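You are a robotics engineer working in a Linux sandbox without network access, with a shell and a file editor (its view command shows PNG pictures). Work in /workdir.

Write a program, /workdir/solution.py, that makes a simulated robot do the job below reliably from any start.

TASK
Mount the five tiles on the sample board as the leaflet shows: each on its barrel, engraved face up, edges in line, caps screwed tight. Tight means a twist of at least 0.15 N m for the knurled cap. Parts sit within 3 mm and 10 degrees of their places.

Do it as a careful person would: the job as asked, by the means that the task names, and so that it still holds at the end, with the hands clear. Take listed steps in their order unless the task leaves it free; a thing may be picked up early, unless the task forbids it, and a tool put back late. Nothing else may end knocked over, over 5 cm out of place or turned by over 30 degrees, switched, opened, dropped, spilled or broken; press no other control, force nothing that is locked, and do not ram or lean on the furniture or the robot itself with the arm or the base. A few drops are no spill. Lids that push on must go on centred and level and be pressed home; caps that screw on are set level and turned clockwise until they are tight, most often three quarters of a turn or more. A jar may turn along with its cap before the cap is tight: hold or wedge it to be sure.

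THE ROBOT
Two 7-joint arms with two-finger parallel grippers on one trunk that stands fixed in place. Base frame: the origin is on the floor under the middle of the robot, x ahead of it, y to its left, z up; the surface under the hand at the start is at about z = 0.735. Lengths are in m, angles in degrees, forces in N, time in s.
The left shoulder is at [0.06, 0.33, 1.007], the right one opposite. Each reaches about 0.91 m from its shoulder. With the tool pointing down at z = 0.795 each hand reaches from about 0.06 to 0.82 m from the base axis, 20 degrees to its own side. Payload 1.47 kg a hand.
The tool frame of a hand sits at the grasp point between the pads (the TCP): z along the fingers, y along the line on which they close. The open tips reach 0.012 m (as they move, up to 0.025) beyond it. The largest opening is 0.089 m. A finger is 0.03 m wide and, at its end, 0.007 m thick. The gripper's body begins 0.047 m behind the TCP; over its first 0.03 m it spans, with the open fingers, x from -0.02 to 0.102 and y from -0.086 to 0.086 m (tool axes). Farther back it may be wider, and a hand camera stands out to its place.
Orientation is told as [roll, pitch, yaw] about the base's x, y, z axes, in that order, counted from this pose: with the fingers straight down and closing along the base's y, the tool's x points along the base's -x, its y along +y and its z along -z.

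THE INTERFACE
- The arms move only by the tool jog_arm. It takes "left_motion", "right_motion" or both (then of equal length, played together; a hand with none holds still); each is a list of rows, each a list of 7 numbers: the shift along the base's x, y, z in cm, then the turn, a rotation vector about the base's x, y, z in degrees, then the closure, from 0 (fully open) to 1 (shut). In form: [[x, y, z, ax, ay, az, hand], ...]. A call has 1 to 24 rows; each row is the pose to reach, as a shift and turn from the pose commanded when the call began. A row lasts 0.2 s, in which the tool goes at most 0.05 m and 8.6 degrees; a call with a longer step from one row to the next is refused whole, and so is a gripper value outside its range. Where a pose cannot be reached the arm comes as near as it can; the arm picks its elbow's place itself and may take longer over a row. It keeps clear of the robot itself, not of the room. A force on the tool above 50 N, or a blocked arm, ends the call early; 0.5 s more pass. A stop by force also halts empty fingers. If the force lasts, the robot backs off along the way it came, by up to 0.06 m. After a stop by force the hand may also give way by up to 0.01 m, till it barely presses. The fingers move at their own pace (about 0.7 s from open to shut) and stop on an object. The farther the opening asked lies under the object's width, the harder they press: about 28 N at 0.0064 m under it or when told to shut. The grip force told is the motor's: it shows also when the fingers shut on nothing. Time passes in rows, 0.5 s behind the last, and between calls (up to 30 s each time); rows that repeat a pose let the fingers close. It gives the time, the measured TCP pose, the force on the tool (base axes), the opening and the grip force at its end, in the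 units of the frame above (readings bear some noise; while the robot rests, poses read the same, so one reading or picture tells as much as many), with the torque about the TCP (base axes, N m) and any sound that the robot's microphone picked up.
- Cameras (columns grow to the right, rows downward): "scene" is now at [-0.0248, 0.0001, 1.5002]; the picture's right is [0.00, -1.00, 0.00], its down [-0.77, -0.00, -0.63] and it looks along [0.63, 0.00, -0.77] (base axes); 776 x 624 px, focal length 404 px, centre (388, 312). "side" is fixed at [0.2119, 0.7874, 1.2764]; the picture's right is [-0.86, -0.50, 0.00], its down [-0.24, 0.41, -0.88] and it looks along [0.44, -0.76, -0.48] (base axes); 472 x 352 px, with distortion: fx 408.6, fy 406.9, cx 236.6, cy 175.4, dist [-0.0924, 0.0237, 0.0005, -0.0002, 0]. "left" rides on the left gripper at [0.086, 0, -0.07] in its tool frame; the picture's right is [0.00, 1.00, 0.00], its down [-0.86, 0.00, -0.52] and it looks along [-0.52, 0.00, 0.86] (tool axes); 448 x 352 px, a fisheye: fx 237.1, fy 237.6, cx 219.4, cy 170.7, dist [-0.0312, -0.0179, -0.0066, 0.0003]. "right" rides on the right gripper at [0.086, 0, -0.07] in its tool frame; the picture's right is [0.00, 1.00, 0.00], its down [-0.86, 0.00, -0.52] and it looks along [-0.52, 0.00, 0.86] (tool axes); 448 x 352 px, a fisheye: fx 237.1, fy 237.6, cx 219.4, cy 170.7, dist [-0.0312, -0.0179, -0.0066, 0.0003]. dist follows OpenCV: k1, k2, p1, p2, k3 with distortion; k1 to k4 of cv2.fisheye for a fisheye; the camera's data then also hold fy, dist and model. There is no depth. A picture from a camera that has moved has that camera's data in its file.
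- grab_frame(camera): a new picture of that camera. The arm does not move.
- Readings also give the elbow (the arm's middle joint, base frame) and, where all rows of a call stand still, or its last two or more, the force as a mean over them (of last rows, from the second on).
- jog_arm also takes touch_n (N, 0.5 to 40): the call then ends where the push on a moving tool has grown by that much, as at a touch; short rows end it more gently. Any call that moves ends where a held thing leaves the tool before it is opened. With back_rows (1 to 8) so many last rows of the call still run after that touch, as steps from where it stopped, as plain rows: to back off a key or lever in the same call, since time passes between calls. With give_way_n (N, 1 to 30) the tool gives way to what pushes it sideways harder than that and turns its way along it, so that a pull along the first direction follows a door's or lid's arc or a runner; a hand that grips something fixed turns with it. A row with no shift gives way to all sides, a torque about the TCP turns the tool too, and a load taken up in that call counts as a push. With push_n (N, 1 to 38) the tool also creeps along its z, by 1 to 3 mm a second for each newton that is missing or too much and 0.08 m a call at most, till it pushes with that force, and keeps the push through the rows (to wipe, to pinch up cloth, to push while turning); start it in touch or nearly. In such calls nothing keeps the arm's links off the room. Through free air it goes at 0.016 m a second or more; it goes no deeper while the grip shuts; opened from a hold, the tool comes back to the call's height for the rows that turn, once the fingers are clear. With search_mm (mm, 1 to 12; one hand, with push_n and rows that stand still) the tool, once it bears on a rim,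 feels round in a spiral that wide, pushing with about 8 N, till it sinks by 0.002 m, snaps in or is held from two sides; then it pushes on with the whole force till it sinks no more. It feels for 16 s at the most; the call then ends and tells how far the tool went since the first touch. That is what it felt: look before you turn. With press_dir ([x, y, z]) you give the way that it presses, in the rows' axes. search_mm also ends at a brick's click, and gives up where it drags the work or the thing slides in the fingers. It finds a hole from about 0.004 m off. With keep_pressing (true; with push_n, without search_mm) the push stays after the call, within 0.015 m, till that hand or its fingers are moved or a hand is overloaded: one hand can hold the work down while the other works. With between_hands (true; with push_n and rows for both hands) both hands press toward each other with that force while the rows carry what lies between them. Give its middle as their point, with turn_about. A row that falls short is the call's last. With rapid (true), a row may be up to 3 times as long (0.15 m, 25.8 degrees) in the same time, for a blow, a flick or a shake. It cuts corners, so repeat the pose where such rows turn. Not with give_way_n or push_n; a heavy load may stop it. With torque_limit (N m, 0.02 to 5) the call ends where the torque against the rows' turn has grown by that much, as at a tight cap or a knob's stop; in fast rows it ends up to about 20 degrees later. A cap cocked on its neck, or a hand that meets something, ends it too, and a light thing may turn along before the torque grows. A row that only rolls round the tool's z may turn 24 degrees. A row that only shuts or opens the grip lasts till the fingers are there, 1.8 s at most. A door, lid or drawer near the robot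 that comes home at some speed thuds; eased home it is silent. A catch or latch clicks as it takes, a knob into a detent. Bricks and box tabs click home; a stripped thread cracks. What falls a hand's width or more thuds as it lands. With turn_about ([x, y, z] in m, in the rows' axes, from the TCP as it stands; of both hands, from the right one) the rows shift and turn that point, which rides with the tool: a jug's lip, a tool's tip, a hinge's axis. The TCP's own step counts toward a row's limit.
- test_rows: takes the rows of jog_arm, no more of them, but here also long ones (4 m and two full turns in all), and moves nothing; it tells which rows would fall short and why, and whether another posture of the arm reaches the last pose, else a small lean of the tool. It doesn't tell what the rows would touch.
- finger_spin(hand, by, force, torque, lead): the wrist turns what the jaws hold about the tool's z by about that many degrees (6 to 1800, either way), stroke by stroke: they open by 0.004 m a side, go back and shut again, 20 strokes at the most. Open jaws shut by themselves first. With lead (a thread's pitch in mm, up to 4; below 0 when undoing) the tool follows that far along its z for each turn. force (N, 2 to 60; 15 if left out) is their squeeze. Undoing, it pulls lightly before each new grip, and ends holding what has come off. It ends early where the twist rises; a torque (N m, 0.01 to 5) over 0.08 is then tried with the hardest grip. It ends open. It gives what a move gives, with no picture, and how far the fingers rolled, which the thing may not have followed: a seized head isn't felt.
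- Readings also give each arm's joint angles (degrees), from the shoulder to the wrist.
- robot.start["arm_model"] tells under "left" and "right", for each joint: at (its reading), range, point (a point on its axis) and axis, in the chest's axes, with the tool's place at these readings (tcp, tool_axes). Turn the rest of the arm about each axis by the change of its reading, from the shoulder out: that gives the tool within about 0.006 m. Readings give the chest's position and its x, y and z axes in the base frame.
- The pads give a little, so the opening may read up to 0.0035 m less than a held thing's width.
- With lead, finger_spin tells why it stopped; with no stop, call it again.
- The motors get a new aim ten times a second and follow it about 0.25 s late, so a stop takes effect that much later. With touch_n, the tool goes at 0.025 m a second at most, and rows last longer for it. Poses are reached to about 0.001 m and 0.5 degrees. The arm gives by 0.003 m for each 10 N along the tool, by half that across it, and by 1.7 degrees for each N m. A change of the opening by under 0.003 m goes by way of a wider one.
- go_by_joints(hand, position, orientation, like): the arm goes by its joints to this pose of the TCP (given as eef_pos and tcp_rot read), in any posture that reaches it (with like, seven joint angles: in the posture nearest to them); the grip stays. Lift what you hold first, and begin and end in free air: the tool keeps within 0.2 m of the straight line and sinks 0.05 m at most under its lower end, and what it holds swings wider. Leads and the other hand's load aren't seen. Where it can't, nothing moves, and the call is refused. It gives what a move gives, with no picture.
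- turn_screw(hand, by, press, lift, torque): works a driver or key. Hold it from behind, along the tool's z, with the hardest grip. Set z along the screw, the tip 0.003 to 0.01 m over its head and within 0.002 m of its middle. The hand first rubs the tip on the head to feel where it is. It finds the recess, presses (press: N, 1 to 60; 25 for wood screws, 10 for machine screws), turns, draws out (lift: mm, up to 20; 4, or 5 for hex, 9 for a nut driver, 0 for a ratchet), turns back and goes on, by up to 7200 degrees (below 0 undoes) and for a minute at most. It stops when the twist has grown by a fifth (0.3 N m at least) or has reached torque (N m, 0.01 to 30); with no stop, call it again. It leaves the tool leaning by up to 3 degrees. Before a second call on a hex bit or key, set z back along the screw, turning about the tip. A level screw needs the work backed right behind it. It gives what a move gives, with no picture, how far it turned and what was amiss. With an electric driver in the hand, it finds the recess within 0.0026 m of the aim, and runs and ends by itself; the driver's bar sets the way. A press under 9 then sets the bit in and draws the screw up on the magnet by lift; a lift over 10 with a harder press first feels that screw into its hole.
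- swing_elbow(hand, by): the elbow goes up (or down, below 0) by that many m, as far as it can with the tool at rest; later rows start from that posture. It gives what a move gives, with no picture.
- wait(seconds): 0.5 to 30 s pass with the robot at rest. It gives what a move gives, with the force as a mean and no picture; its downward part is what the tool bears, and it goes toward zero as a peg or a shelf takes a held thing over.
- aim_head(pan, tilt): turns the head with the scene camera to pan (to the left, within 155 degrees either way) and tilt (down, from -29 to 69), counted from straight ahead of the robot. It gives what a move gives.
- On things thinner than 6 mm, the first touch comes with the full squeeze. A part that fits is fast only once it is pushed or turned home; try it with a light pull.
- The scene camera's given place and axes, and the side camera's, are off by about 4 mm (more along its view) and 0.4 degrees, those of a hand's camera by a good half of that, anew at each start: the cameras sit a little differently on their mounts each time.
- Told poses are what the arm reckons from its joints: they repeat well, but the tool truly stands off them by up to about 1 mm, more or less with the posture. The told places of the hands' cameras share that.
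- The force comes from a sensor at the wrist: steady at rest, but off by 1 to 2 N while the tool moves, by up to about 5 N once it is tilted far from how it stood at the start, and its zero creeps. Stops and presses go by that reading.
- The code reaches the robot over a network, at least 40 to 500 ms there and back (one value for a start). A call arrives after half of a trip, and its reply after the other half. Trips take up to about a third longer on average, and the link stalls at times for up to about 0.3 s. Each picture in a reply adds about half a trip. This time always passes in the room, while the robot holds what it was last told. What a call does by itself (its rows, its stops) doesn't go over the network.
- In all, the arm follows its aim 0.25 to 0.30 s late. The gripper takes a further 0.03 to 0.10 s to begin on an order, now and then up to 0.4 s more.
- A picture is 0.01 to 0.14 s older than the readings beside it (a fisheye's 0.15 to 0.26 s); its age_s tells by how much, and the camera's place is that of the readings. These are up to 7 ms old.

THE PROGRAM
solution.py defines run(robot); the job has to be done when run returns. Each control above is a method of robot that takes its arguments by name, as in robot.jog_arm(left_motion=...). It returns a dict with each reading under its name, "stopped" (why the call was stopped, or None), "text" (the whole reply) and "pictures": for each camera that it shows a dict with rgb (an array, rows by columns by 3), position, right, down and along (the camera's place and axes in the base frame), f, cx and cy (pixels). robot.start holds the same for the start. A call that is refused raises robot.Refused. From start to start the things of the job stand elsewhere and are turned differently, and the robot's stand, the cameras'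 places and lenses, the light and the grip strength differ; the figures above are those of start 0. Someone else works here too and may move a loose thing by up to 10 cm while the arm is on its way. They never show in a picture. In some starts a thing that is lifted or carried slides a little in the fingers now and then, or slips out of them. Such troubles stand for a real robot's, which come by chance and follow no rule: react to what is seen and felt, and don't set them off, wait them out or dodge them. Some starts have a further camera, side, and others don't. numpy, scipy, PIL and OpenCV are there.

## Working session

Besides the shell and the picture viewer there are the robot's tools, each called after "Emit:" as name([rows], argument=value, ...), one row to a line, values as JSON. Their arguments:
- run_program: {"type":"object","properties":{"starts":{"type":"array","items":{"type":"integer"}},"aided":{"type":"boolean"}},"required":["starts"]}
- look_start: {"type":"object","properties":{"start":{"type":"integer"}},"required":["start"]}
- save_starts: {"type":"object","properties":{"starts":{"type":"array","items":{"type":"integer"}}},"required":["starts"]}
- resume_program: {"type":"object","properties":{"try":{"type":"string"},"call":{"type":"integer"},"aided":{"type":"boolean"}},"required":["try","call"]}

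Start 0 reads:
time: 0.0
left_eef_pos: [0.373, 0.1192, 1.073]
left_tcp_rot: [0.0, 0.0, 0.0]
left_wrist_force: [0.0, 0.0, 0.0]
left_moment: [0.0, 0.0, 0.0]
left_gripper_width: 0.0887
left_grip_force: 0.0
left_joint angles: [60.8, -21.5, -21.9, 119.1, -8.0, 81.0, -138.4]
left_elbow: [0.047, 0.3941, 1.297]
right_eef_pos: [0.42, -0.194, 1.0187]
right_tcp_rot: [-0.1, 0.0, 0.1]
right_wrist_force: [0.0, 0.0, 0.0]
right_moment: [0.0, 0.0, 0.0]
right_gripper_width: 0.0887
right_grip_force: 0.0
right_joint angles: [80.7, -30.0, -49.3, 125.6, -23.1, 76.3, -138.7]
right_elbow: [0.0801, -0.452, 1.2778]
chest position: [-0.0, 0.0, 1.007]
chest axes: [[1.0, 0.0004, 0.0], [-0.0004, 1.0, 0.0], [0.0, 0.0, 1.0]]
head pan, tilt: [0.1, 50.7]
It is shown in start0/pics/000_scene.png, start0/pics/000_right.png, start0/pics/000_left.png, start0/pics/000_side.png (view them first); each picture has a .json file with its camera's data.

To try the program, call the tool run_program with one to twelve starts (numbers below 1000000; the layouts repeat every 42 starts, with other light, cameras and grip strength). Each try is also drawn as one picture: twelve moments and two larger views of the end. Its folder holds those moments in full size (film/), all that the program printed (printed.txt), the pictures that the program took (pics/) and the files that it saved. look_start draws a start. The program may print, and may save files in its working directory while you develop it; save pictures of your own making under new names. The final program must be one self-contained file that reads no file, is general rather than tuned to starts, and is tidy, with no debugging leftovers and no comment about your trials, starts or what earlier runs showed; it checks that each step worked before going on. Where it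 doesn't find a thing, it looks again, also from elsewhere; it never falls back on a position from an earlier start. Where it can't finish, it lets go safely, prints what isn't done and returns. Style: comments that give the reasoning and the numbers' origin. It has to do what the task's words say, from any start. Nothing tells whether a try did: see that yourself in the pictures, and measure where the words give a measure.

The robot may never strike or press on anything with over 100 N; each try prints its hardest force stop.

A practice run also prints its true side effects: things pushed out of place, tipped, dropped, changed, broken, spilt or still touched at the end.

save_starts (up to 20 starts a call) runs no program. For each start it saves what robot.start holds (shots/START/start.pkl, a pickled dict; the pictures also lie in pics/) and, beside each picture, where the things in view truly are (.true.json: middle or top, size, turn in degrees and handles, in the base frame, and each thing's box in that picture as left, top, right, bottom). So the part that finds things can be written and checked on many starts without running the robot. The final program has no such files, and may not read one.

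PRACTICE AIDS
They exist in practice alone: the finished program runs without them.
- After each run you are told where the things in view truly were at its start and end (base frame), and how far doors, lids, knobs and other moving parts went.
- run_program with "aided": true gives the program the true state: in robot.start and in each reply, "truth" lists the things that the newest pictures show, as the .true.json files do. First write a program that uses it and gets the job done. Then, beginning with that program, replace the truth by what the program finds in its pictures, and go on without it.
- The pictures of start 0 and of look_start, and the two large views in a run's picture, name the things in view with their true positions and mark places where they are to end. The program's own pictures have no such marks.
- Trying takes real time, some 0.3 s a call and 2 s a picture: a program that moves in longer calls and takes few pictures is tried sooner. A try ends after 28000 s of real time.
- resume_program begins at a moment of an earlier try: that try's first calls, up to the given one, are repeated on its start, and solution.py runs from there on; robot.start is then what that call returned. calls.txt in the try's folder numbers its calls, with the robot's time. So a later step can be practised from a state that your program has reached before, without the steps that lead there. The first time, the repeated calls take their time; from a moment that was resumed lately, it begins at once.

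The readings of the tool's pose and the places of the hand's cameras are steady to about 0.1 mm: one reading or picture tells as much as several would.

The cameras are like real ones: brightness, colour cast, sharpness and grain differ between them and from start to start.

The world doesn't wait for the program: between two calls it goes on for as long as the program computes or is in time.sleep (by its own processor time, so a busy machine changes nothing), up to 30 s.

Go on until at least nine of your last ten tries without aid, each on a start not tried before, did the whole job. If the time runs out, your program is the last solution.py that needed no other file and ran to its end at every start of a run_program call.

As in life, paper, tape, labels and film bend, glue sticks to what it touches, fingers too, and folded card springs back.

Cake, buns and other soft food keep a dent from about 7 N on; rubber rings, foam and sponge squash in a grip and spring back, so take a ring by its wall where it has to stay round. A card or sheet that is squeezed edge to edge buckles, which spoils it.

```bash
cd /workdir; ls -laR . | head -50; cat start0/pics/*.json | head -200; nproc; free -g
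```

```text
.:
total 16
drwxr-xr-x  4 agent agent 4096 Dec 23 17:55 .
drwxr-xr-x 22 root  root  4096 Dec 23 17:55 ..
drwxr-xr-x  2 agent agent 4096 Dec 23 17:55 pics
drwxr-xr-x  3 agent agent 4096 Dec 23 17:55 start0

./pics:
total 8
drwxr-xr-x 2 agent agent 4096 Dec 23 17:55 .
drwxr-xr-x 4 agent agent 4096 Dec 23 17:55 ..

./start0:
total 12
drwxr-xr-x 3 agent agent 4096 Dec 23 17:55 .
drwxr-xr-x 4 agent agent 4096 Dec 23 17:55 ..
drwxr-xr-x 2 agent agent 4096 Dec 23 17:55 pics

./start0/pics:
total 1304
drwxr-xr-x 2 agent agent   4096 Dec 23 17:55 .
drwxr-xr-x 3 agent agent   4096 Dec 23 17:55 ..
-rw-r--r-- 1 agent agent    273 Jan  1  1970 000_left.json
-rw-r--r-- 1 agent agent 248167 Jan  1  1970 000_left.png
-rw-r--r-- 1 agent agent    275 Jan  1  1970 000_right.json
-rw-r--r-- 1 agent agent 209683 Jan  1  1970 000_right.png
-rw-r--r-- 1 agent agent    195 Jan  1  1970 000_scene.json
-rw-r--r-- 1 agent agent 592558 Jan  1  1970 000_scene.png
-rw-r--r-- 1 agent agent    277 Jan  1  1970 000_side.json
-rw-r--r-- 1 agent agent 253045 Jan  1  1970 000_side.png
{"position": [0.2873, 0.1192, 1.1428], "right": [-0.0012, 1.0, 0.0003], "down": [0.8558, 0.0009, 0.5173], "along": [0.5173, 0.0009, -0.8558], "f": 237.1, "cx": 219.4, "cy": 170.7, "fy": 237.6, "dist": [-0.0312, -0.0179, -0.0066, 0.0003], "model": "fisheye", "age_s": 0.228}{"position": [0.3339, -0.1942, 1.0886], "right": [-0.0019, 1.0, -0.0005], "down": [0.8562, 0.0018, 0.5167], "along": [0.5167, 0.0006, -0.8562], "f": 237.1, "cx": 219.4, "cy": 170.7, "fy": 237.6, "dist": [-0.0312, -0.0179, -0.0066, 0.0003], "model": "fisheye", "age_s": 0.176}{"position": [-0.0248, 0.0001, 1.5002], "right": [0.0013, -1.0, 0.0], "down": [-0.7737, -0.001, -0.6335], "along": [0.6335, 0.0008, -0.7737], "f": 403.5, "cx": 388.0, "cy": 312.0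, "age_s": 0.019}{"position": [0.2119, 0.7874, 1.2764], "right": [-0.8648, -0.5021, 0.0], "down": [-0.2395, 0.4125, -0.8789], "along": [0.4413, -0.7601, -0.477], "f": 408.6, "cx": 236.6, "cy": 175.4, "fy": 406.9, "dist": [-0.0924, 0.0237, 0.0005, -0.0002, 0], "model": "radial", "age_s": 0.047}2
               total        used        free      shared  buff/cache   available
Mem:               3           0           3           0           0           3
Swap:              0           0           0
```

View /workdir/start0/pics/000_scene.png

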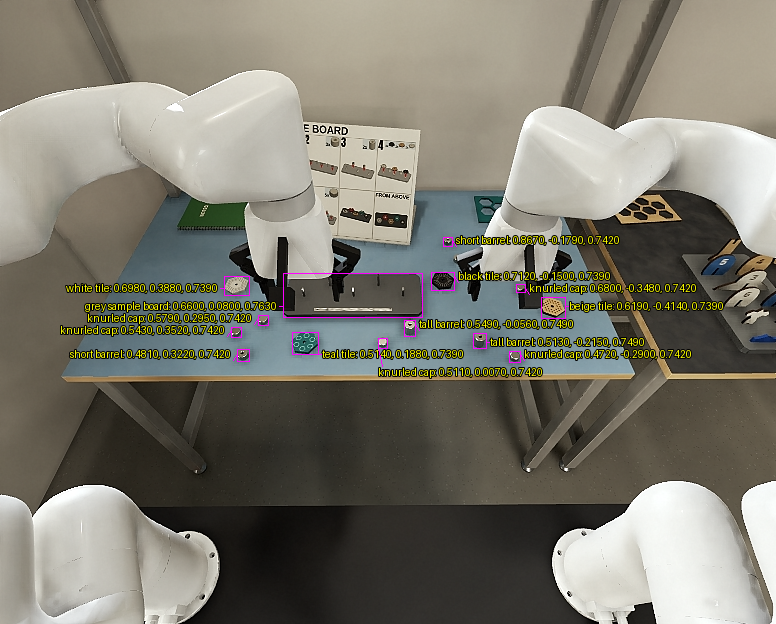

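View /workdir/start0/pics/000_right.png

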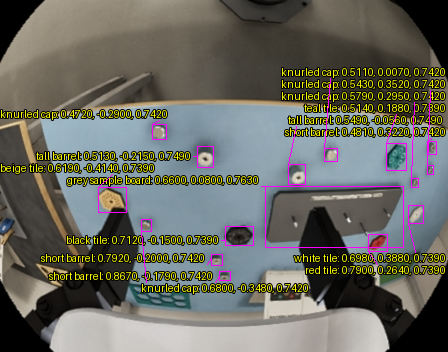

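View /workdir/start0/pics/000_left.png

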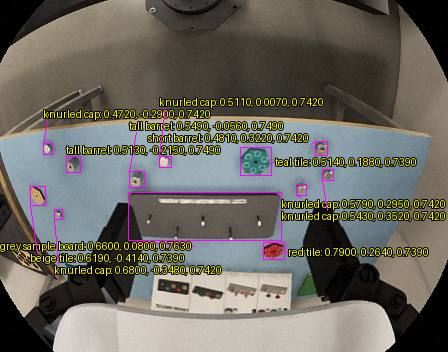

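View /workdir/start0/pics/000_side.png

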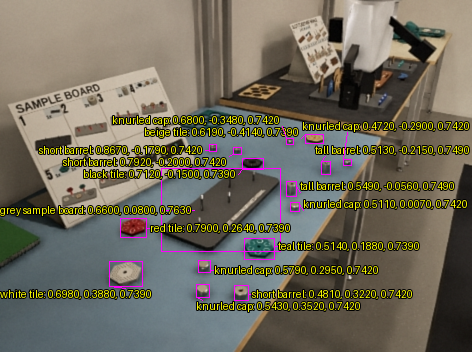

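Emit:
save_starts(starts=[0,1,2,3,4,5,6,7,8,9,10,11,12,13,14,15,16,17,18,19])

```text
shots/0: start.pkl, pics/000_scene.true.json, pics/000_right.true.json, pics/000_left.true.json, pics/000_side.true.json
shots/1: start.pkl, pics/000_scene.true.json, pics/000_right.true.json, pics/000_left.true.json, pics/000_side.true.json
shots/2: start.pkl, pics/000_scene.true.json, pics/000_right.true.json, pics/000_left.true.json, pics/000_side.true.json
shots/3: start.pkl, pics/000_scene.true.json, pics/000_right.true.json, pics/000_left.true.json, pics/000_side.true.json
shots/4: start.pkl, pics/000_scene.true.json, pics/000_right.true.json, pics/000_left.true.json, pics/000_side.true.json
shots/5: start.pkl, pics/000_scene.true.json, pics/000_right.true.json, pics/000_left.true.json, pics/000_side.true.json
shots/6: start.pkl, pics/000_scene.true.json, pics/000_right.true.json, pics/000_left.true.json, pics/000_side.true.json
shots/7: start.pkl, pics/000_scene.true.json, pics/000_right.true.json, pics/000_left.true.json, pics/000_side.true.json
shots/8: start.pkl, pics/000_scene.true.json, pics/000_right.true.json, pics/000_left.true.json, pics/000_side.true.json
shots/9: start.pkl, pics/000_scene.true.json, pics/000_right.true.json, pics/000_left.true.json, pics/000_side.true.json
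shots/10: start.pkl, pics/000_scene.true.json, pics/000_right.true.json, pics/000_left.true.json, pics/000_side.true.json
shots/11: start.pkl, pics/000_scene.true.json, pics/000_right.true.json, pics/000_left.true.json, pics/000_side.true.json
shots/12: start.pkl, pics/000_scene.true.json, pics/000_right.true.json, pics/000_left.true.json, pics/000_side.true.json
shots/13: start.pkl, pics/000_scene.true.json, pics/000_right.true.json, pics/000_left.true.json, pics/000_side.true.json
shots/14: start.pkl, pics/000_scene.true.json, pics/000_right.true.json, pics/000_left.true.json, pics/000_side.true.json
shots/15: start.pkl, pics/000_scene.true.json, pics/000_right.true.json, pics/000_left.true.json, pics/000_side.true.json
shots/16: start.pkl, pics/000_scene.true.json, pics/000_right.true.json, pics/000_left.true.json, pics/000_side.true.json
shots/17: start.pkl, pics/000_scene.true.json, pics/000_right.true.json, pics/000_left.true.json, pics/000_side.true.json
shots/18: start.pkl, pics/000_scene.true.json, pics/000_right.true.json, pics/000_left.true.json, pics/000_side.true.json
shots/19: start.pkl, pics/000_scene.true.json, pics/000_right.true.json, pics/000_left.true.json, pics/000_side.true.json
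```

Emit:
look_start(start=1)

```text
time: 0.0
left_eef_pos: [0.4105, 0.2134, 1.0832]
left_tcp_rot: [0.0, 0.0, 0.0]
left_wrist_force: [0.0, 0.0, 0.0]
left_moment: [0.0, 0.0, 0.0]
left_gripper_width: 0.0888
left_grip_force: 0.0
left_joint angles: [53.0, -24.3, -27.3, 118.5, -11.0, 83.5, -150.9]
left_elbow: [0.0321, 0.407, 1.293]
right_eef_pos: [0.3706, -0.1263, 1.0784]
right_tcp_rot: [0.0, -0.1, 0.1]
right_wrist_force: [0.0, 0.0, 0.0]
right_moment: [0.0, 0.0, 0.0]
right_gripper_width: 0.0888
right_grip_force: 0.0
right_joint angles: [61.1, -22.9, -22.3, 119.2, -8.6, 82.1, -138.5]
right_elbow: [0.044, -0.4, 1.2961]
chest position: [0.0001, -0.0002, 1.0069]
chest axes: [[1.0, 0.0004, 0.0], [-0.0004, 1.0, 0.0], [0.0, 0.0, 1.0]]
head pan, tilt: [16.0, 53.9]
pictures: runs/002_start1/pics/000_scene.png, runs/002_start1/pics/000_right.png, runs/002_start1/pics/000_left.png, runs/002_start1/pics/000_side.png
```

```bash
cd /workdir; ls shots/0 shots/0/pics; cat shots/0/pics/000_scene.true.json; python3 -c "
import pickle
d=pickle.load(open('shots/0/start.pkl','rb'))
for k,v in d.items():
    if k=='pictures':
        for c,p in v.items(): print(c,{a:(b if a!='rgb' else b.shape) for a,b in p.items()})
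    else: print(k,v)
"; python3 -c "import cv2,scipy,numpy,sys;print(cv2.__version__,scipy.__version__,numpy.__version__,sys.version)"; pip list 2>/dev/null
```

```text
shots/0:
pics
start.pkl

shots/0/pics:
000_left.json
000_left.png
000_left.true.json
000_right.json
000_right.png
000_right.true.json
000_scene.json
000_scene.png
000_scene.true.json
000_side.json
000_side.png
000_side.true.json
{"time_s": 0.0, "things": [{"name": "grey sample board", "centre": [0.66, 0.08, 0.763], "size": [0.34, 0.136, 0.057], "yaw": -90.0, "tilt": 0, "foot_top_z": [0.735, 0.792], "box": [283, 273, 422, 317]}, {"name": "short barrel", "centre": [0.481, 0.322, 0.742], "size": [0.024, 0.024, 0.014], "yaw": 103.0, "tilt": 0, "foot_top_z": [0.735, 0.749], "box": [237, 349, 249, 361]}, {"name": "white tile", "centre": [0.698, 0.388, 0.739], "size": [0.062, 0.054, 0.008], "yaw": 55.0, "tilt": 0, "foot_top_z": [0.735, 0.743], "box": [224, 276, 249, 295]}, {"name": "tall barrel", "centre": [0.549, -0.056, 0.749], "size": [0.024, 0.024, 0.028], "yaw": 36.0, "tilt": 0, "foot_top_z": [0.735, 0.763], "box": [404, 320, 415, 336]}, {"name": "red tile", "centre": [0.79, 0.264, 0.739], "size": [0.062, 0.054, 0.008], "yaw": 65.0, "tilt": 0, "foot_top_z": [0.735, 0.743]}, {"name": "short barrel", "centre": [0.867, -0.179, 0.742], "size": [0.024, 0.024, 0.014], "yaw": -146.0, "tilt": 0, "foot_top_z": [0.735, 0.749], "box": [443, 237, 452, 246]}, {"name": "beige tile", "centre": [0.619, -0.414, 0.739], "size": [0.062, 0.054, 0.008], "yaw": 4.0, "tilt": 0, "foot_top_z": [0.735, 0.743], "box": [541, 297, 565, 318]}, {"name": "tall barrel", "centre": [0.513, -0.215, 0.749], "size": [0.024, 0.024, 0.028], "yaw": 22.0, "tilt": 0, "foot_top_z": [0.735, 0.763], "box": [473, 333, 486, 348]}, {"name": "teal tile",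 "centre": [0.514, 0.188, 0.739], "size": [0.062, 0.054, 0.008], "yaw": 82.0, "tilt": 0, "foot_top_z": [0.735, 0.743], "box": [292, 332, 318, 354]}, {"name": "short barrel", "centre": [0.792, -0.2, 0.742], "size": [0.024, 0.024, 0.014], "yaw": 135.0, "tilt": 0, "foot_top_z": [0.735, 0.749]}, {"name": "black tile", "centre": [0.712, -0.15, 0.739], "size": [0.062, 0.054, 0.008], "yaw": -143.0, "tilt": 0, "foot_top_z": [0.735, 0.743], "box": [431, 272, 454, 290]}, {"name": "knurled cap", "centre": [0.579, 0.295, 0.742], "size": [0.022, 0.022, 0.014], "yaw": -139.0, "tilt": 0, "foot_top_z": [0.735, 0.749], "box": [258, 315, 268, 325]}, {"name": "knurled cap", "centre": [0.543, 0.352, 0.742], "size": [0.022, 0.022, 0.014], "yaw": -57.0, "tilt": 0, "foot_top_z": [0.735, 0.749], "box": [231, 327, 241, 337]}, {"name": "knurled cap", "centre": [0.472, -0.29, 0.742], "size": [0.022, 0.022, 0.014], "yaw": 14.0, "tilt": 0, "foot_top_z": [0.735, 0.749], "box": [509, 351, 520, 362]}, {"name": "knurled cap", "centre": [0.511, 0.007, 0.742], "size": [0.022, 0.022, 0.014], "yaw": 154.0, "tilt": 0, "foot_top_z": [0.735, 0.749], "box": [378, 338, 387, 348]}, {"name": "knurled cap", "centre": [0.68, -0.348, 0.742], "size": [0.022, 0.022, 0.014], "yaw": 178.0, "tilt": 0, "foot_top_z": [0.735, 0.749], "box": [516, 284, 525, 292]}]}stopped None
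text time: 0.0
left_eef_pos: [0.373, 0.1192, 1.073]
left_tcp_rot: [0.0, 0.0, 0.0]
left_wrist_force: [0.0, 0.0, 0.0]
left_moment: [0.0, 0.0, 0.0]
left_gripper_width: 0.0887
left_grip_force: 0.0
left_joint angles: [60.8, -21.5, -21.9, 119.1, -8.0, 81.0, -138.4]
left_elbow: [0.047, 0.3941, 1.297]
right_eef_pos: [0.42, -0.194, 1.0187]
right_tcp_rot: [-0.1, 0.0, 0.1]
right_wrist_force: [0.0, 0.0, 0.0]
right_moment: [0.0, 0.0, 0.0]
right_gripper_width: 0.0887
right_grip_force: 0.0
right_joint angles: [80.7, -30.0, -49.3, 125.6, -23.1, 76.3, -138.7]
right_elbow: [0.0801, -0.452, 1.2778]
chest position: [-0.0, 0.0, 1.007]
chest axes: [[1.0, 0.0004, 0.0], [-0.0004, 1.0, 0.0], [0.0, 0.0, 1.0]]
head pan, tilt: [0.1, 50.7]
time 0.0
left_eef_pos [0.373, 0.1192, 1.073]
left_tcp_rot [0.0, 0.0, 0.0]
left_wrist_force [0.0, 0.0, 0.0]
left_moment [0.0, 0.0, 0.0]
left_gripper_width 0.0887
left_grip_force 0.0
left_joint angles [60.8, -21.5, -21.9, 119.1, -8.0, 81.0, -138.4]
left_elbow [0.047, 0.3941, 1.297]
right_eef_pos [0.42, -0.194, 1.0187]
right_tcp_rot [-0.1, 0.0, 0.1]
right_wrist_force [0.0, 0.0, 0.0]
right_moment [0.0, 0.0, 0.0]
right_gripper_width 0.0887
right_grip_force 0.0
right_joint angles [80.7, -30.0, -49.3, 125.6, -23.1, 76.3, -138.7]
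right_elbow [0.0801, -0.452, 1.2778]
chest position [-0.0, 0.0, 1.007]
chest axes [[1.0, 0.0004, 0.0], [-0.0004, 1.0, 0.0], [0.0, 0.0, 1.0]]
head pan, tilt [0.1, 50.7]
scene {'position': array([-2.4800e-02,  1.0000e-04,  1.5002e+00]), 'right': array([ 0.0013, -1.    ,  0.    ]), 'down': array([-0.7737, -0.001 , -0.6335]), 'along': array([ 0.6335,  0.0008, -0.7737]), 'f': 403.5, 'cx': 388.0, 'cy': 312.0, 'age_s': 0.019, 'rgb': (624, 776, 3)}
right {'position': array([ 0.3339, -0.1942,  1.0886]), 'right': array([-1.9e-03,  1.0e+00, -5.0e-04]), 'down': array([0.8562, 0.0018, 0.5167]), 'along': array([ 5.167e-01,  6.000e-04, -8.562e-01]), 'f': 237.1, 'cx': 219.4, 'cy': 170.7, 'fy': 237.6, 'dist': array([-0.0312, -0.0179, -0.0066,  0.0003]), 'model': 'fisheye', 'age_s': 0.176, 'rgb': (352, 448, 3)}
left {'position': array([0.2873, 0.1192, 1.1428]), 'right': array([-1.2e-03,  1.0e+00,  3.0e-04]), 'down': array([0.8558, 0.0009, 0.5173]), 'along': array([ 0.5173,  0.0009, -0.8558]), 'f': 237.1, 'cx': 219.4, 'cy': 170.7, 'fy': 237.6, 'dist': array([-0.0312, -0.0179, -0.0066,  0.0003]), 'model': 'fisheye', 'age_s': 0.228, 'rgb': (352, 448, 3)}
side {'position': array([0.2119, 0.7874, 1.2764]), 'right': array([-0.8648, -0.5021,  0.    ]), 'down': array([-0.2395,  0.4125, -0.8789]), 'along': array([ 0.4413, -0.7601, -0.477 ]), 'f': 408.6, 'cx': 236.6, 'cy': 175.4, 'fy': 406.9, 'dist': array([-0.0924,  0.0237,  0.0005, -0.0002,  0.    ]), 'model': 'radial', 'age_s': 0.047, 'rgb': (352, 472, 3)}
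arm_model {'left': {'at': [60.84, -21.5, -21.92, 119.13, -7.97, 80.99, -138.45], 'range': [[-175.0, 175.0], [-116.0, 118.0], [-175.0, 175.0], [-3.0, 181.0], [-175.0, 175.0], [-95.0, 178.0], [-175.0, 175.0]], 'point': [[0.06, 0.33, 0.0], [0.06, 0.33, 0.0], [0.0077, 0.4238, 0.2726], [0.0469, 0.3937, 0.2905], [0.3161, 0.1694, 0.3129], [0.3161, 0.1694, 0.3129], [0.373, 0.119, 0.2159]], 'axis': [[0.0, 0.0, -1.0], [0.8733, 0.4873, 0.0], [0.1786, -0.32, -0.9304], [0.6408, 0.7554, -0.1368], [-0.7391, 0.6553, 0.1559], [0.6634, 0.7483, 0.0002], [-0.0006, 0.0003, 1.0]], 'slides': [False, False, False, False, False, False, False], 'tcp': [0.3731, 0.1189, 0.0661], 'tool_axes': [[-1.0, 0.0001, -0.0006], [0.0001, 1.0, -0.0003], [0.0006, -0.0003, -1.0]]}, 'right': {'at': [80.66, -30.04, -49.26, 125.58, -23.05, 76.29, -138.75], 'range': [[-175.0, 175.0], [-116.0, 118.0], [-175.0, 175.0], [-3.0, 181.0], [-175.0, 175.0], [-95.0, 178.0], [-175.0, 175.0]], 'point': [[0.06, -0.33, 0.0], [0.06, -0.33, 0.0], [0.0362, -0.4747, 0.2537], [0.0803, -0.4519, 0.2708], [0.363, -0.2439, 0.2586], [0.363, -0.2439, 0.2586], [0.4201, -0.1939, 0.1615]], 'axis': [[0.0, 0.0, 1.0], [-0.9868, 0.1622, 0.0], [-0.0812, -0.4939, 0.8657], [-0.5376, 0.7531, 0.3792], [0.7298, 0.6408, -0.238], [-0.66, 0.7513, -0.0012], [-0.0001, -0.0016, -1.0]], 'slides': [False, False, False, False, False, False, False], 'tcp': [0.4201, -0.1942, 0.0117], 'tool_axes': [[-1.0, -0.0009, 0.0001], [-0.0009, 1.0, -0.0016], [-0.0001, -0.0016, -1.0]]}}
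4.12.0 1.16.1 2.3.5 3.13.15 (main, Aug  5 2026, 12:25:43) [GCC 15.3.0]
```

View /workdir/runs/002_start1/pics/000_scene.png

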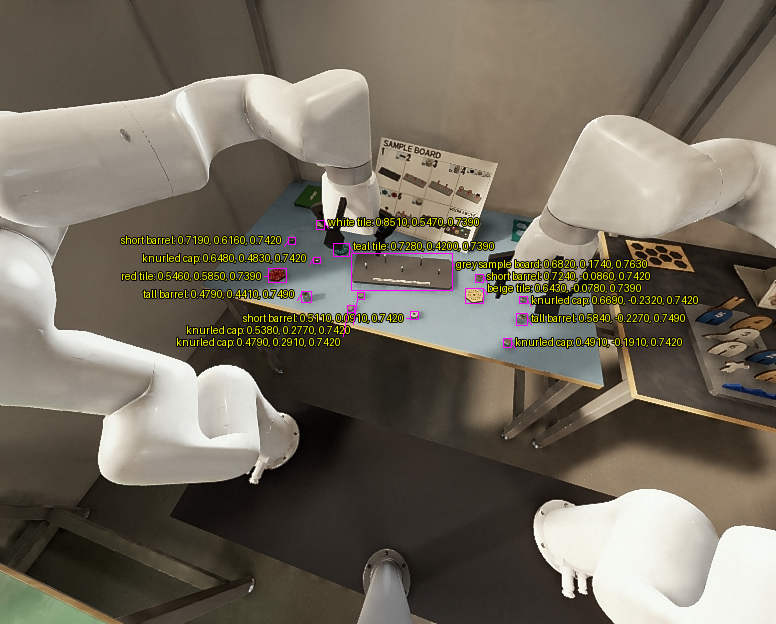

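Emit:
save_starts(starts=[20,21,22,23,24,25,26,27,28,29,30,31,32,33,34,35,36,37,38,39])

```text
shots/20: start.pkl, pics/000_scene.true.json, pics/000_right.true.json, pics/000_left.true.json, pics/000_side.true.json
shots/21: start.pkl, pics/000_scene.true.json, pics/000_right.true.json, pics/000_left.true.json, pics/000_side.true.json
shots/22: start.pkl, pics/000_scene.true.json, pics/000_right.true.json, pics/000_left.true.json, pics/000_side.true.json
shots/23: start.pkl, pics/000_scene.true.json, pics/000_right.true.json, pics/000_left.true.json, pics/000_side.true.json
shots/24: start.pkl, pics/000_scene.true.json, pics/000_right.true.json, pics/000_left.true.json, pics/000_side.true.json
shots/25: start.pkl, pics/000_scene.true.json, pics/000_right.true.json, pics/000_left.true.json, pics/000_side.true.json
shots/26: start.pkl, pics/000_scene.true.json, pics/000_right.true.json, pics/000_left.true.json, pics/000_side.true.json
shots/27: start.pkl, pics/000_scene.true.json, pics/000_right.true.json, pics/000_left.true.json, pics/000_side.true.json
shots/28: start.pkl, pics/000_scene.true.json, pics/000_right.true.json, pics/000_left.true.json, pics/000_side.true.json
shots/29: start.pkl, pics/000_scene.true.json, pics/000_right.true.json, pics/000_left.true.json, pics/000_side.true.json
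shots/30: start.pkl, pics/000_scene.true.json, pics/000_right.true.json, pics/000_left.true.json, pics/000_side.true.json
shots/31: start.pkl, pics/000_scene.true.json, pics/000_right.true.json, pics/000_left.true.json, pics/000_side.true.json
shots/32: start.pkl, pics/000_scene.true.json, pics/000_right.true.json, pics/000_left.true.json, pics/000_side.true.json
shots/33: start.pkl, pics/000_scene.true.json, pics/000_right.true.json, pics/000_left.true.json, pics/000_side.true.json
shots/34: start.pkl, pics/000_scene.true.json, pics/000_right.true.json, pics/000_left.true.json, pics/000_side.true.json
shots/35: start.pkl, pics/000_scene.true.json, pics/000_right.true.json, pics/000_left.true.json, pics/000_side.true.json
shots/36: start.pkl, pics/000_scene.true.json, pics/000_right.true.json, pics/000_left.true.json, pics/000_side.true.json
shots/37: start.pkl, pics/000_scene.true.json, pics/000_right.true.json, pics/000_left.true.json, pics/000_side.true.json
shots/38: start.pkl, pics/000_scene.true.json, pics/000_right.true.json, pics/000_left.true.json, pics/000_side.true.json
shots/39: start.pkl, pics/000_scene.true.json, pics/000_right.true.json, pics/000_left.true.json, pics/000_side.true.json
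```

```bash
cd /workdir; cat > summ.py <<'E'
import json,glob,pickle,numpy as np
for s in range(40):
    th={}
    for f in glob.glob(f'shots/{s}/pics/*.true.json'):
        for t in json.load(open(f))['things']:
            th[(t['name'],tuple(t['centre']))]=t
    d=pickle.load(open(f'shots/{s}/start.pkl','rb'))
    print(s,len(th),list(d['pictures']),d['head pan, tilt'],d['chest position'])
    for k,t in sorted(th.items()):
        if 'board' in k[0] or 'tile' in k[0]: print('    ',t['name'],t['centre'],t['size'],t['yaw'],t['tilt'],t['foot_top_z'])
    print('    ',[(k[0][:5],k[1][:2],t['tilt']) for k,t in sorted(th.items()) if 'board' not in k[0] and 'tile' not in k[0]])
E
python3 summ.py | head -130
```

```text
0 16 ['scene', 'right', 'left', 'side'] [0.1, 50.7] [-0.0, 0.0, 1.007]
     beige tile [0.619, -0.414, 0.739] [0.062, 0.054, 0.008] 4.0 0 [0.735, 0.743]
     black tile [0.712, -0.15, 0.739] [0.062, 0.054, 0.008] -143.0 0 [0.735, 0.743]
     grey sample board [0.66, 0.08, 0.763] [0.34, 0.136, 0.057] -90.0 0 [0.735, 0.792]
     red tile [0.79, 0.264, 0.739] [0.062, 0.054, 0.008] 65.0 0 [0.735, 0.743]
     teal tile [0.514, 0.188, 0.739] [0.062, 0.054, 0.008] 82.0 0 [0.735, 0.743]
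     white tile [0.698, 0.388, 0.739] [0.062, 0.054, 0.008] 55.0 0 [0.735, 0.743]
     [('knurl', (0.472, -0.29), 0), ('knurl', (0.511, 0.007), 0), ('knurl', (0.543, 0.352), 0), ('knurl', (0.579, 0.295), 0), ('knurl', (0.68, -0.348), 0), ('short', (0.481, 0.322), 0), ('short', (0.792, -0.2), 0), ('short', (0.867, -0.179), 0), ('tall ', (0.513, -0.215), 0), ('tall ', (0.549, -0.056), 0)]
1 16 ['scene', 'right', 'left', 'side'] [16.0, 53.9] [0.0001, -0.0002, 1.0069]
     beige tile [0.643, -0.078, 0.739] [0.062, 0.054, 0.008] 116.0 0 [0.735, 0.743]
     black tile [0.777, -0.287, 0.739] [0.062, 0.054, 0.008] 74.0 0 [0.735, 0.743]
     grey sample board [0.682, 0.174, 0.763] [0.34, 0.136, 0.057] -80.0 0 [0.735, 0.792]
     red tile [0.546, 0.585, 0.739] [0.062, 0.054, 0.008] 94.0 0 [0.735, 0.743]
     teal tile [0.728, 0.42, 0.739] [0.062, 0.054, 0.008] -55.0 0 [0.735, 0.743]
     white tile [0.851, 0.547, 0.739] [0.062, 0.054, 0.008] 140.0 0 [0.735, 0.743]
     [('knurl', (0.479, 0.291), 0), ('knurl', (0.491, -0.191), 0), ('knurl', (0.538, 0.277), 0), ('knurl', (0.648, 0.483), 0), ('knurl', (0.669, -0.232), 0), ('short', (0.511, 0.091), 0), ('short', (0.719, 0.616), 0), ('short', (0.724, -0.086), 0), ('tall ', (0.479, 0.441), 0), ('tall ', (0.584, -0.227), 0)]
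2 16 ['scene', 'right', 'left', 'side'] [10.1, 51.8] [0.0001, 0.0001, 1.0068]
     beige tile [0.54, -0.123, 0.739] [0.062, 0.054, 0.008] 118.0 0 [0.735, 0.743]
     black tile [0.666, -0.237, 0.739] [0.062, 0.054, 0.008] 55.0 0 [0.735, 0.743]
     grey sample board [0.647, 0.16, 0.763] [0.34, 0.136, 0.057] -85.0 0 [0.735, 0.792]
     red tile [0.467, 0.281, 0.739] [0.062, 0.054, 0.008] -119.0 0 [0.735, 0.743]
     teal tile [0.485, 0.402, 0.739] [0.062, 0.054, 0.008] -134.0 0 [0.735, 0.743]
     white tile [0.478, 0.119, 0.739] [0.062, 0.054, 0.008] -9.0 0 [0.735, 0.743]
     [('knurl', (0.373, 0.217), 0), ('knurl', (0.393, 0.115), 0), ('knurl', (0.452, -0.226), 0), ('knurl', (0.471, 0.484), 0), ('knurl', (0.491, -0.389), 0), ('short', (0.413, 0.018), 0), ('short', (0.459, 0.63), 0), ('short', (0.511, 0.015), 0), ('tall ', (0.462, -0.332), 0), ('tall ', (0.68, 0.551), 0)]
3 16 ['scene', 'right', 'left', 'side'] [6.2, 56.4] [-0.0001, -0.0, 1.0071]
     beige tile [0.526, -0.401, 0.739] [0.062, 0.054, 0.008] -140.0 0 [0.735, 0.743]
     black tile [0.538, -0.234, 0.739] [0.062, 0.054, 0.008] 173.0 0 [0.735, 0.743]
     grey sample board [0.507, 0.095, 0.763] [0.34, 0.136, 0.057] -86.0 0 [0.735, 0.792]
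     red tile [0.661, 0.413, 0.739] [0.062, 0.054, 0.008] 122.0 0 [0.735, 0.743]
     teal tile [0.351, 0.122, 0.739] [0.062, 0.054, 0.008] -81.0 0 [0.735, 0.743]
     white tile [0.438, 0.537, 0.739] [0.062, 0.054, 0.008] 5.0 0 [0.735, 0.743]
     [('knurl', (0.351, 0.194), 0), ('knurl', (0.407, -0.339), 0), ('knurl', (0.455, -0.323), 0), ('knurl', (0.479, 0.317), 0), ('knurl', (0.504, -0.17), 0), ('short', (0.32, -0.154), 0), ('short', (0.367, -0.146), 0), ('short', (0.473, 0.364), 0), ('tall ', (0.387, 0.019), 0), ('tall ', (0.486, 0.457), 0)]
4 16 ['scene', 'right', 'left', 'side'] [2.5, 47.5] [-0.0001, -0.0, 1.0071]
     beige tile [0.658, -0.198, 0.739] [0.062, 0.054, 0.008] 93.0 0 [0.735, 0.743]
     black tile [0.869, -0.386, 0.739] [0.062, 0.054, 0.008] -120.0 0 [0.735, 0.743]
     grey sample board [0.631, 0.012, 0.763] [0.34, 0.136, 0.057] 177.0 0 [0.735, 0.792]
     red tile [0.536, 0.358, 0.739] [0.062, 0.054, 0.008] -124.0 0 [0.735, 0.743]
     teal tile [0.636, 0.208, 0.739] [0.062, 0.054, 0.008] -102.0 0 [0.735, 0.743]
     white tile [0.645, 0.436, 0.739] [0.062, 0.054, 0.008] 60.0 0 [0.735, 0.743]
     [('knurl', (0.575, -0.202), 0), ('knurl', (0.582, -0.456), 0), ('knurl', (0.69, 0.574), 0), ('knurl', (0.75, -0.249), 0), ('knurl', (0.795, 0.267), 0), ('short', (0.531, -0.362), 0), ('short', (0.631, -0.264), 0), ('short', (0.65, 0.348), 0), ('tall ', (0.765, 0.191), 0), ('tall ', (0.807, -0.29), 0)]
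5 16 ['scene', 'right', 'left', 'side'] [6.8, 51.3] [0.0001, 0.0, 1.007]
     beige tile [0.524, -0.288, 0.739] [0.062, 0.054, 0.008] -104.0 0 [0.735, 0.743]
     black tile [0.48, -0.095, 0.739] [0.062, 0.054, 0.008] 39.0 0 [0.735, 0.743]
     grey sample board [0.589, 0.154, 0.763] [0.34, 0.136, 0.057] -85.0 0 [0.735, 0.792]
     red tile [0.779, 0.428, 0.739] [0.062, 0.054, 0.008] 134.0 0 [0.735, 0.743]
     teal tile [0.621, 0.463, 0.739] [0.062, 0.054, 0.008] 101.0 0 [0.735, 0.743]
     white tile [0.734, 0.173, 0.739] [0.062, 0.054, 0.008] 95.0 0 [0.735, 0.743]
     [('knurl', (0.621, 0.621), 0), ('knurl', (0.698, -0.163), 0), ('knurl', (0.717, 0.249), 0), ('knurl', (0.758, -0.17), 0), ('knurl', (0.783, 0.11), 0), ('short', (0.447, 0.059), 0), ('short', (0.552, 0.374), 0), ('short', (0.601, -0.205), 0), ('tall ', (0.47, 0.459), 0), ('tall ', (0.71, -0.04), 0)]
6 16 ['scene', 'right', 'left', 'side'] [9.1, 51.4] [0.0, 0.0, 1.0069]
     beige tile [0.742, -0.289, 0.739] [0.062, 0.054, 0.008] -51.0 0 [0.735, 0.743]
     black tile [0.804, -0.096, 0.739] [0.062, 0.054, 0.008] -13.0 0 [0.735, 0.743]
     grey sample board [0.55, 0.151, 0.763] [0.34, 0.136, 0.057] -95.0 0 [0.735, 0.792]
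     red tile [0.613, 0.405, 0.739] [0.062, 0.054, 0.008] 72.0 0 [0.735, 0.743]
     teal tile [0.445, 0.429, 0.739] [0.062, 0.054, 0.008] 148.0 0 [0.735, 0.743]
     white tile [0.818, 0.447, 0.739] [0.062, 0.054, 0.008] -177.0 0 [0.735, 0.743]
     [('knurl', (0.567, -0.089), 0), ('knurl', (0.609, -0.101), 0), ('knurl', (0.664, 0.066), 0), ('knurl', (0.706, 0.289), 0), ('knurl', (0.736, 0.533), 0), ('short', (0.557, -0.161), 0), ('short', (0.645, -0.228), 0), ('short', (0.77, 0.165), 0), ('tall ', (0.48, -0.129), 0), ('tall ', (0.505, 0.593), 0)]
7 16 ['scene', 'right', 'left', 'side'] [4.3, 52.7] [0.0001, -0.0002, 1.0069]
     beige tile [0.692, 0.006, 0.739] [0.062, 0.054, 0.008] 125.0 0 [0.735, 0.743]
     black tile [0.517, -0.196, 0.739] [0.062, 0.054, 0.008] 88.0 0 [0.735, 0.743]
     grey sample board [0.546, 0.108, 0.763] [0.34, 0.136, 0.057] -90.0 0 [0.735, 0.792]
     red tile [0.597, 0.438, 0.739] [0.062, 0.054, 0.008] -76.0 0 [0.735, 0.743]
     teal tile [0.686, 0.486, 0.739] [0.062, 0.054, 0.008] -165.0 0 [0.735, 0.743]
     white tile [0.506, 0.436, 0.739] [0.062, 0.054, 0.008] -166.0 0 [0.735, 0.743]
     [('knurl', (0.367, -0.103), 0), ('knurl', (0.373, -0.364), 0), ('knurl', (0.421, 0.107), 0), ('knurl', (0.438, 0.337), 0), ('knurl', (0.61, -0.379), 0), ('short', (0.489, -0.375), 0), ('short', (0.519, -0.266), 0), ('short', (0.725, 0.273), 0), ('tall ', (0.681, -0.251), 0), ('tall ', (0.772, 0.429), 0)]
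8 16 ['scene', 'right', 'left', 'side'] [8.5, 49.8] [0.0001, -0.0, 1.0069]
     beige tile [0.63, -0.185, 0.739] [0.062, 0.054, 0.008] 16.0 0 [0.735, 0.743]
     black tile [0.758, -0.272, 0.739] [0.062, 0.054, 0.008] 164.0 0 [0.735, 0.743]
     grey sample board [0.674, 0.119, 0.763] [0.34, 0.136, 0.057] 92.0 0 [0.735, 0.792]
     red tile [0.753, 0.461, 0.739] [0.062, 0.054, 0.008] -173.0 0 [0.735, 0.743]
     teal tile [0.502, 0.414, 0.739] [0.062, 0.054, 0.008] 44.0 0 [0.735, 0.743]
     white tile [0.591, 0.498, 0.739] [0.062, 0.054, 0.008] -178.0 0 [0.735, 0.743]
     [('knurl', (0.478, 0.543), 0), ('knurl', (0.485, -0.073), 0), ('knurl', (0.525, 0.131), 0), ('knurl', (0.643, 0.654), 0), ('knurl', (0.808, -0.14), 0), ('short', (0.618, -0.331), 0), ('short', (0.657, -0.267), 0), ('short', (0.809, 0.537), 0), ('tall ', (0.585, 0.367), 0), ('tall ', (0.786, 0.061), 0)]
9 16 ['scene', 'right', 'left', 'side'] [4.9, 46.3] [0.0001, 0.0, 1.007]
     beige tile [0.682, -0.438, 0.739] [0.062, 0.054, 0.008] 115.0 0 [0.735, 0.743]
     black tile [0.775, -0.086, 0.739] [0.062, 0.054, 0.008] 7.0 0 [0.735, 0.743]
     grey sample board [0.62, 0.053, 0.763] [0.34, 0.136, 0.057] -8.0 0 [0.735, 0.792]
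     red tile [0.655, 0.329, 0.739] [0.062, 0.054, 0.008] -144.0 0 [0.735, 0.743]
     teal tile [0.48, 0.246, 0.739] [0.062, 0.054, 0.008] 44.0 0 [0.735, 0.743]
     white tile [0.602, 0.206, 0.739] [0.062, 0.054, 0.008] -17.0 0 [0.735, 0.743]
     [('knurl', (0.527, 0.401), 0), ('knurl', (0.559, -0.304), 0), ('knurl', (0.649, 0.543), 0), ('knurl', (0.756, -0.192), 0), ('knurl', (0.842, -0.179), 0), ('short', (0.536, -0.245), 0), ('short', (0.592, 0.444), 0), ('short', (0.626, -0.078), 0), ('tall ', (0.561, 0.516), 0), ('tall ', (0.642, -0.156), 0)]
10 16 ['scene', 'right', 'left', 'side'] [11.2, 49.3] [0.0, -0.0, 1.007]
     beige tile [0.718, -0.105, 0.739] [0.062, 0.054, 0.008] 91.0 0 [0.735, 0.743]
     black tile [0.745, -0.247, 0.739] [0.062, 0.054, 0.008] 129.0 0 [0.735, 0.743]
     grey sample board [0.721, 0.171, 0.763] [0.34, 0.136, 0.057] -93.0 0 [0.735, 0.792]
     red tile [0.737, 0.426, 0.739] [0.062, 0.054, 0.008] 146.0 0 [0.735, 0.743]
     teal tile [0.556, 0.24, 0.739] [0.062, 0.054, 0.008] -153.0 0 [0.735, 0.743]
     white tile [0.657, 0.528, 0.739] [0.062, 0.054, 0.008] -120.0 0 [0.735, 0.743]
     [('knurl', (0.569, -0.222), 0), ('knurl', (0.587, 0.14), 0), ('knurl', (0.597, 0.317), 0), ('knurl', (0.678, 0.605), 0), ('knurl', (0.787, -0.135), 0), ('short', (0.506, -0.132), 0), ('short', (0.568, 0.364), 0), ('short', (0.679, -0.329), 0), ('tall ', (0.559, 0.042), 0), ('tall ', (0.577, -0.156), 0)]
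11 16 ['scene', 'right', 'left', 'side'] [9.0, 51.2] [0.0001, -0.0001, 1.0072]
     beige tile [0.686, -0.077, 0.739] [0.062, 0.054, 0.008] -18.0 0 [0.735, 0.743]
     black tile [0.477, -0.123, 0.739] [0.062, 0.054, 0.008] -109.0 0 [0.735, 0.743]
     grey sample board [0.541, 0.135, 0.763] [0.34, 0.136, 0.057] -86.0 0 [0.735, 0.792]
     red tile [0.415, 0.431, 0.739] [0.062, 0.054, 0.008] 17.0 0 [0.735, 0.743]
     teal tile [0.461, 0.575, 0.739] [0.062, 0.054, 0.008] -27.0 0 [0.735, 0.743]
     white tile [0.558, 0.469, 0.739] [0.062, 0.054, 0.008] 75.0 0 [0.735, 0.743]
     [('knurl', (0.368, 0.303), 0), ('knurl', (0.389, 0.037), 0), ('knurl', (0.4, 0.206), 0), ('knurl', (0.456, -0.381), 0), ('knurl', (0.591, 0.58), 0), ('short', (0.465, -0.194), 0), ('short', (0.528, 0.356), 0), ('short', (0.617, -0.156), 0), ('tall ', (0.377, -0.014), 0), ('tall ', (0.811, 0.397), 0)]
12 16 ['scene', 'right', 'left', 'side'] [6.9, 56.2] [0.0001, 0.0001, 1.0071]
     beige tile [0.535, -0.376, 0.739] [0.062, 0.054, 0.008] -74.0 0 [0.735, 0.743]
     black tile [0.523, -0.119, 0.739] [0.062, 0.054, 0.008] -1.0 0 [0.735, 0.743]
     grey sample board [0.467, 0.081, 0.763] [0.34, 0.136, 0.057] -163.0 0 [0.735, 0.792]
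     red tile [0.572, 0.488, 0.739] [0.062, 0.054, 0.008] -167.0 0 [0.735, 0.743]
     teal tile [0.426, 0.26, 0.739] [0.062, 0.054, 0.008] 149.0 0 [0.735, 0.743]
     white tile [0.459, 0.501, 0.739] [0.062, 0.054, 0.008] -150.0 0 [0.735, 0.743]
     [('knurl', (0.319, -0.196), 0), ('knurl', (0.341, -0.089), 0), ('knurl', (0.353, 0.333), 0), ('knurl', (0.607, -0.083), 0), ('knurl', (0.658, 0.253), 0), ('short', (0.556, -0.228), 0), ('short', (0.64, -0.179), 0), ('short', (0.641, 0.53), 0), ('tall ', (0.424, -0.116), 0), ('tall ', (0.456, 0.382), 0)]
13 16 ['scene', 'right', 'left', 'side'] [16.0, 51.7] [0.0, -0.0001, 1.0068]
     beige tile [0.703, -0.219, 0.739] [0.062, 0.054, 0.008] -28.0 0 [0.735, 0.743]
     black tile [0.544, -0.117, 0.739] [0.062, 0.054, 0.008] 73.0 0 [0.735, 0.743]
     grey sample board [0.54, 0.145, 0.763] [0.34, 0.136, 0.057] -88.0 0 [0.735, 0.792]
     red tile [0.653, 0.419, 0.739] [0.062, 0.054, 0.008] -158.0 0 [0.735, 0.743]
     teal tile [0.483, 0.621, 0.739] [0.062, 0.054, 0.008] -154.0 0 [0.735, 0.743]
     white tile [0.526, 0.408, 0.739] [0.062, 0.054, 0.008] 137.0 0 [0.735, 0.743]
     [('knurl', (0.409, 0.172), 0), ('knurl', (0.62, -0.224), 0), ('knurl', (0.661, 0.289), 0), ('knurl', (0.724, -0.053), 0), ('knurl', (0.794, 0.377), 0), ('short', (0.375, -0.085), 0), ('short', (0.421, 0.376), 0), ('short', (0.483, -0.209), 0), ('tall ', (0.421, -0.214), 0), ('tall ', (0.426, 0.311), 0)]
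14 16 ['scene', 'right', 'left', 'side'] [3.8, 51.0] [0.0, -0.0, 1.0071]
     beige tile [0.773, -0.294, 0.739] [0.062, 0.054, 0.008] -167.0 0 [0.735, 0.743]
     black tile [0.645, -0.312, 0.739] [0.062, 0.054, 0.008] -59.0 0 [0.735, 0.743]
     grey sample board [0.601, -0.003, 0.763] [0.34, 0.136, 0.057] -95.0 0 [0.735, 0.792]
     red tile [0.559, 0.373, 0.739] [0.062, 0.054, 0.008] -29.0 0 [0.735, 0.743]
     teal tile [0.577, 0.518, 0.739] [0.062, 0.054, 0.008] -93.0 0 [0.735, 0.743]
     white tile [0.608, 0.242, 0.739] [0.062, 0.054, 0.008] 166.0 0 [0.735, 0.743]
     [('knurl', (0.458, -0.087), 0), ('knurl', (0.48, 0.423), 0), ('knurl', (0.529, -0.453), 0), ('knurl', (0.546, -0.294), 0), ('knurl', (0.696, 0.261), 0), ('short', (0.461, -0.368), 0), ('short', (0.468, 0.31), 0), ('short', (0.484, -0.28), 0), ('tall ', (0.43, 0.107), 0), ('tall ', (0.49, 0.011), 0)]
15 16 ['scene', 'right', 'left', 'side'] [4.1, 53.3] [0.0, 0.0001, 1.007]
     beige tile [0.631, -0.436, 0.739] [0.062, 0.054, 0.008] 47.0 0 [0.735, 0.743]
     black tile [0.764, -0.311, 0.739] [0.062, 0.054, 0.008] -76.0 0 [0.735, 0.743]
     grey sample board [0.679, 0.111, 0.763] [0.34, 0.136, 0.057] -92.0 0 [0.735, 0.792]
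     red tile [0.878, 0.337, 0.739] [0.062, 0.054, 0.008] -57.0 0 [0.735, 0.743]
     teal tile [0.484, 0.391, 0.739] [0.062, 0.054, 0.008] 106.0 0 [0.735, 0.743]
     white tile [0.544, 0.206, 0.739] [0.062, 0.054, 0.008] 33.0 0 [0.735, 0.743]
     [('knurl', (0.466, 0.295), 0), ('knurl', (0.541, -0.211), 0), ('knurl', (0.595, -0.342), 0), ('knurl', (0.599, -0.251), 0), ('knurl', (0.665, 0.597), 0), ('short', (0.548, -0.128), 0), ('short', (0.614, 0.335), 0), ('short', (0.657, -0.293), 0), ('tall ', (0.539, 0.082), 0), ('tall ', (0.62, 0.503), 0)]
16 16 ['scene', 'right', 'left', 'side'] [10.0, 52.8] [0.0002, 0.0002, 1.0069]
     beige tile [0.453, -0.152, 0.739] [0.062, 0.054, 0.008] -19.0 0 [0.735, 0.743]Traceback (most recent call last):
  File "/workdir/summ.py", line 11, in <module>
    print('    ',[(k[0][:5],k[1][:2],t['tilt']) for k,t in sorted(th.items()) if 'board' not in k[0] and 'tile' not in k[0]])
    ~~~~~^^^^^^^^^^^^^^^^^^^^^^^^^^^^^^^^^^^^^^^^^^^^^^^^^^^^^^^^^^^^^^^^^^^^^^^^^^^^^^^^^^^^^^^^^^^^^^^^^^^^^^^^^^^^^^^^^^^^
BrokenPipeError: [Errno 32] Broken pipe
```

```bash
cd /workdir; mkdir -p v; cat > mont.py <<'E'
import pickle,cv2,numpy as np,sys
ims=[]
for s in range(0,12):
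    d=pickle.load(open(f'shots/{s}/start.pkl','rb'))
    im=d['pictures']['scene']['rgb'][60:420,100:700].copy()
    cv2.putText(im,str(s),(5,25),0,0.8,(255,255,0),2)
    ims.append(im)
m=np.vstack([np.hstack(ims[i:i+3]) for i in range(0,12,3)])
cv2.imwrite('v/m.png',m[...,::-1])
E
python3 mont.py
```

```text
(no output)
```

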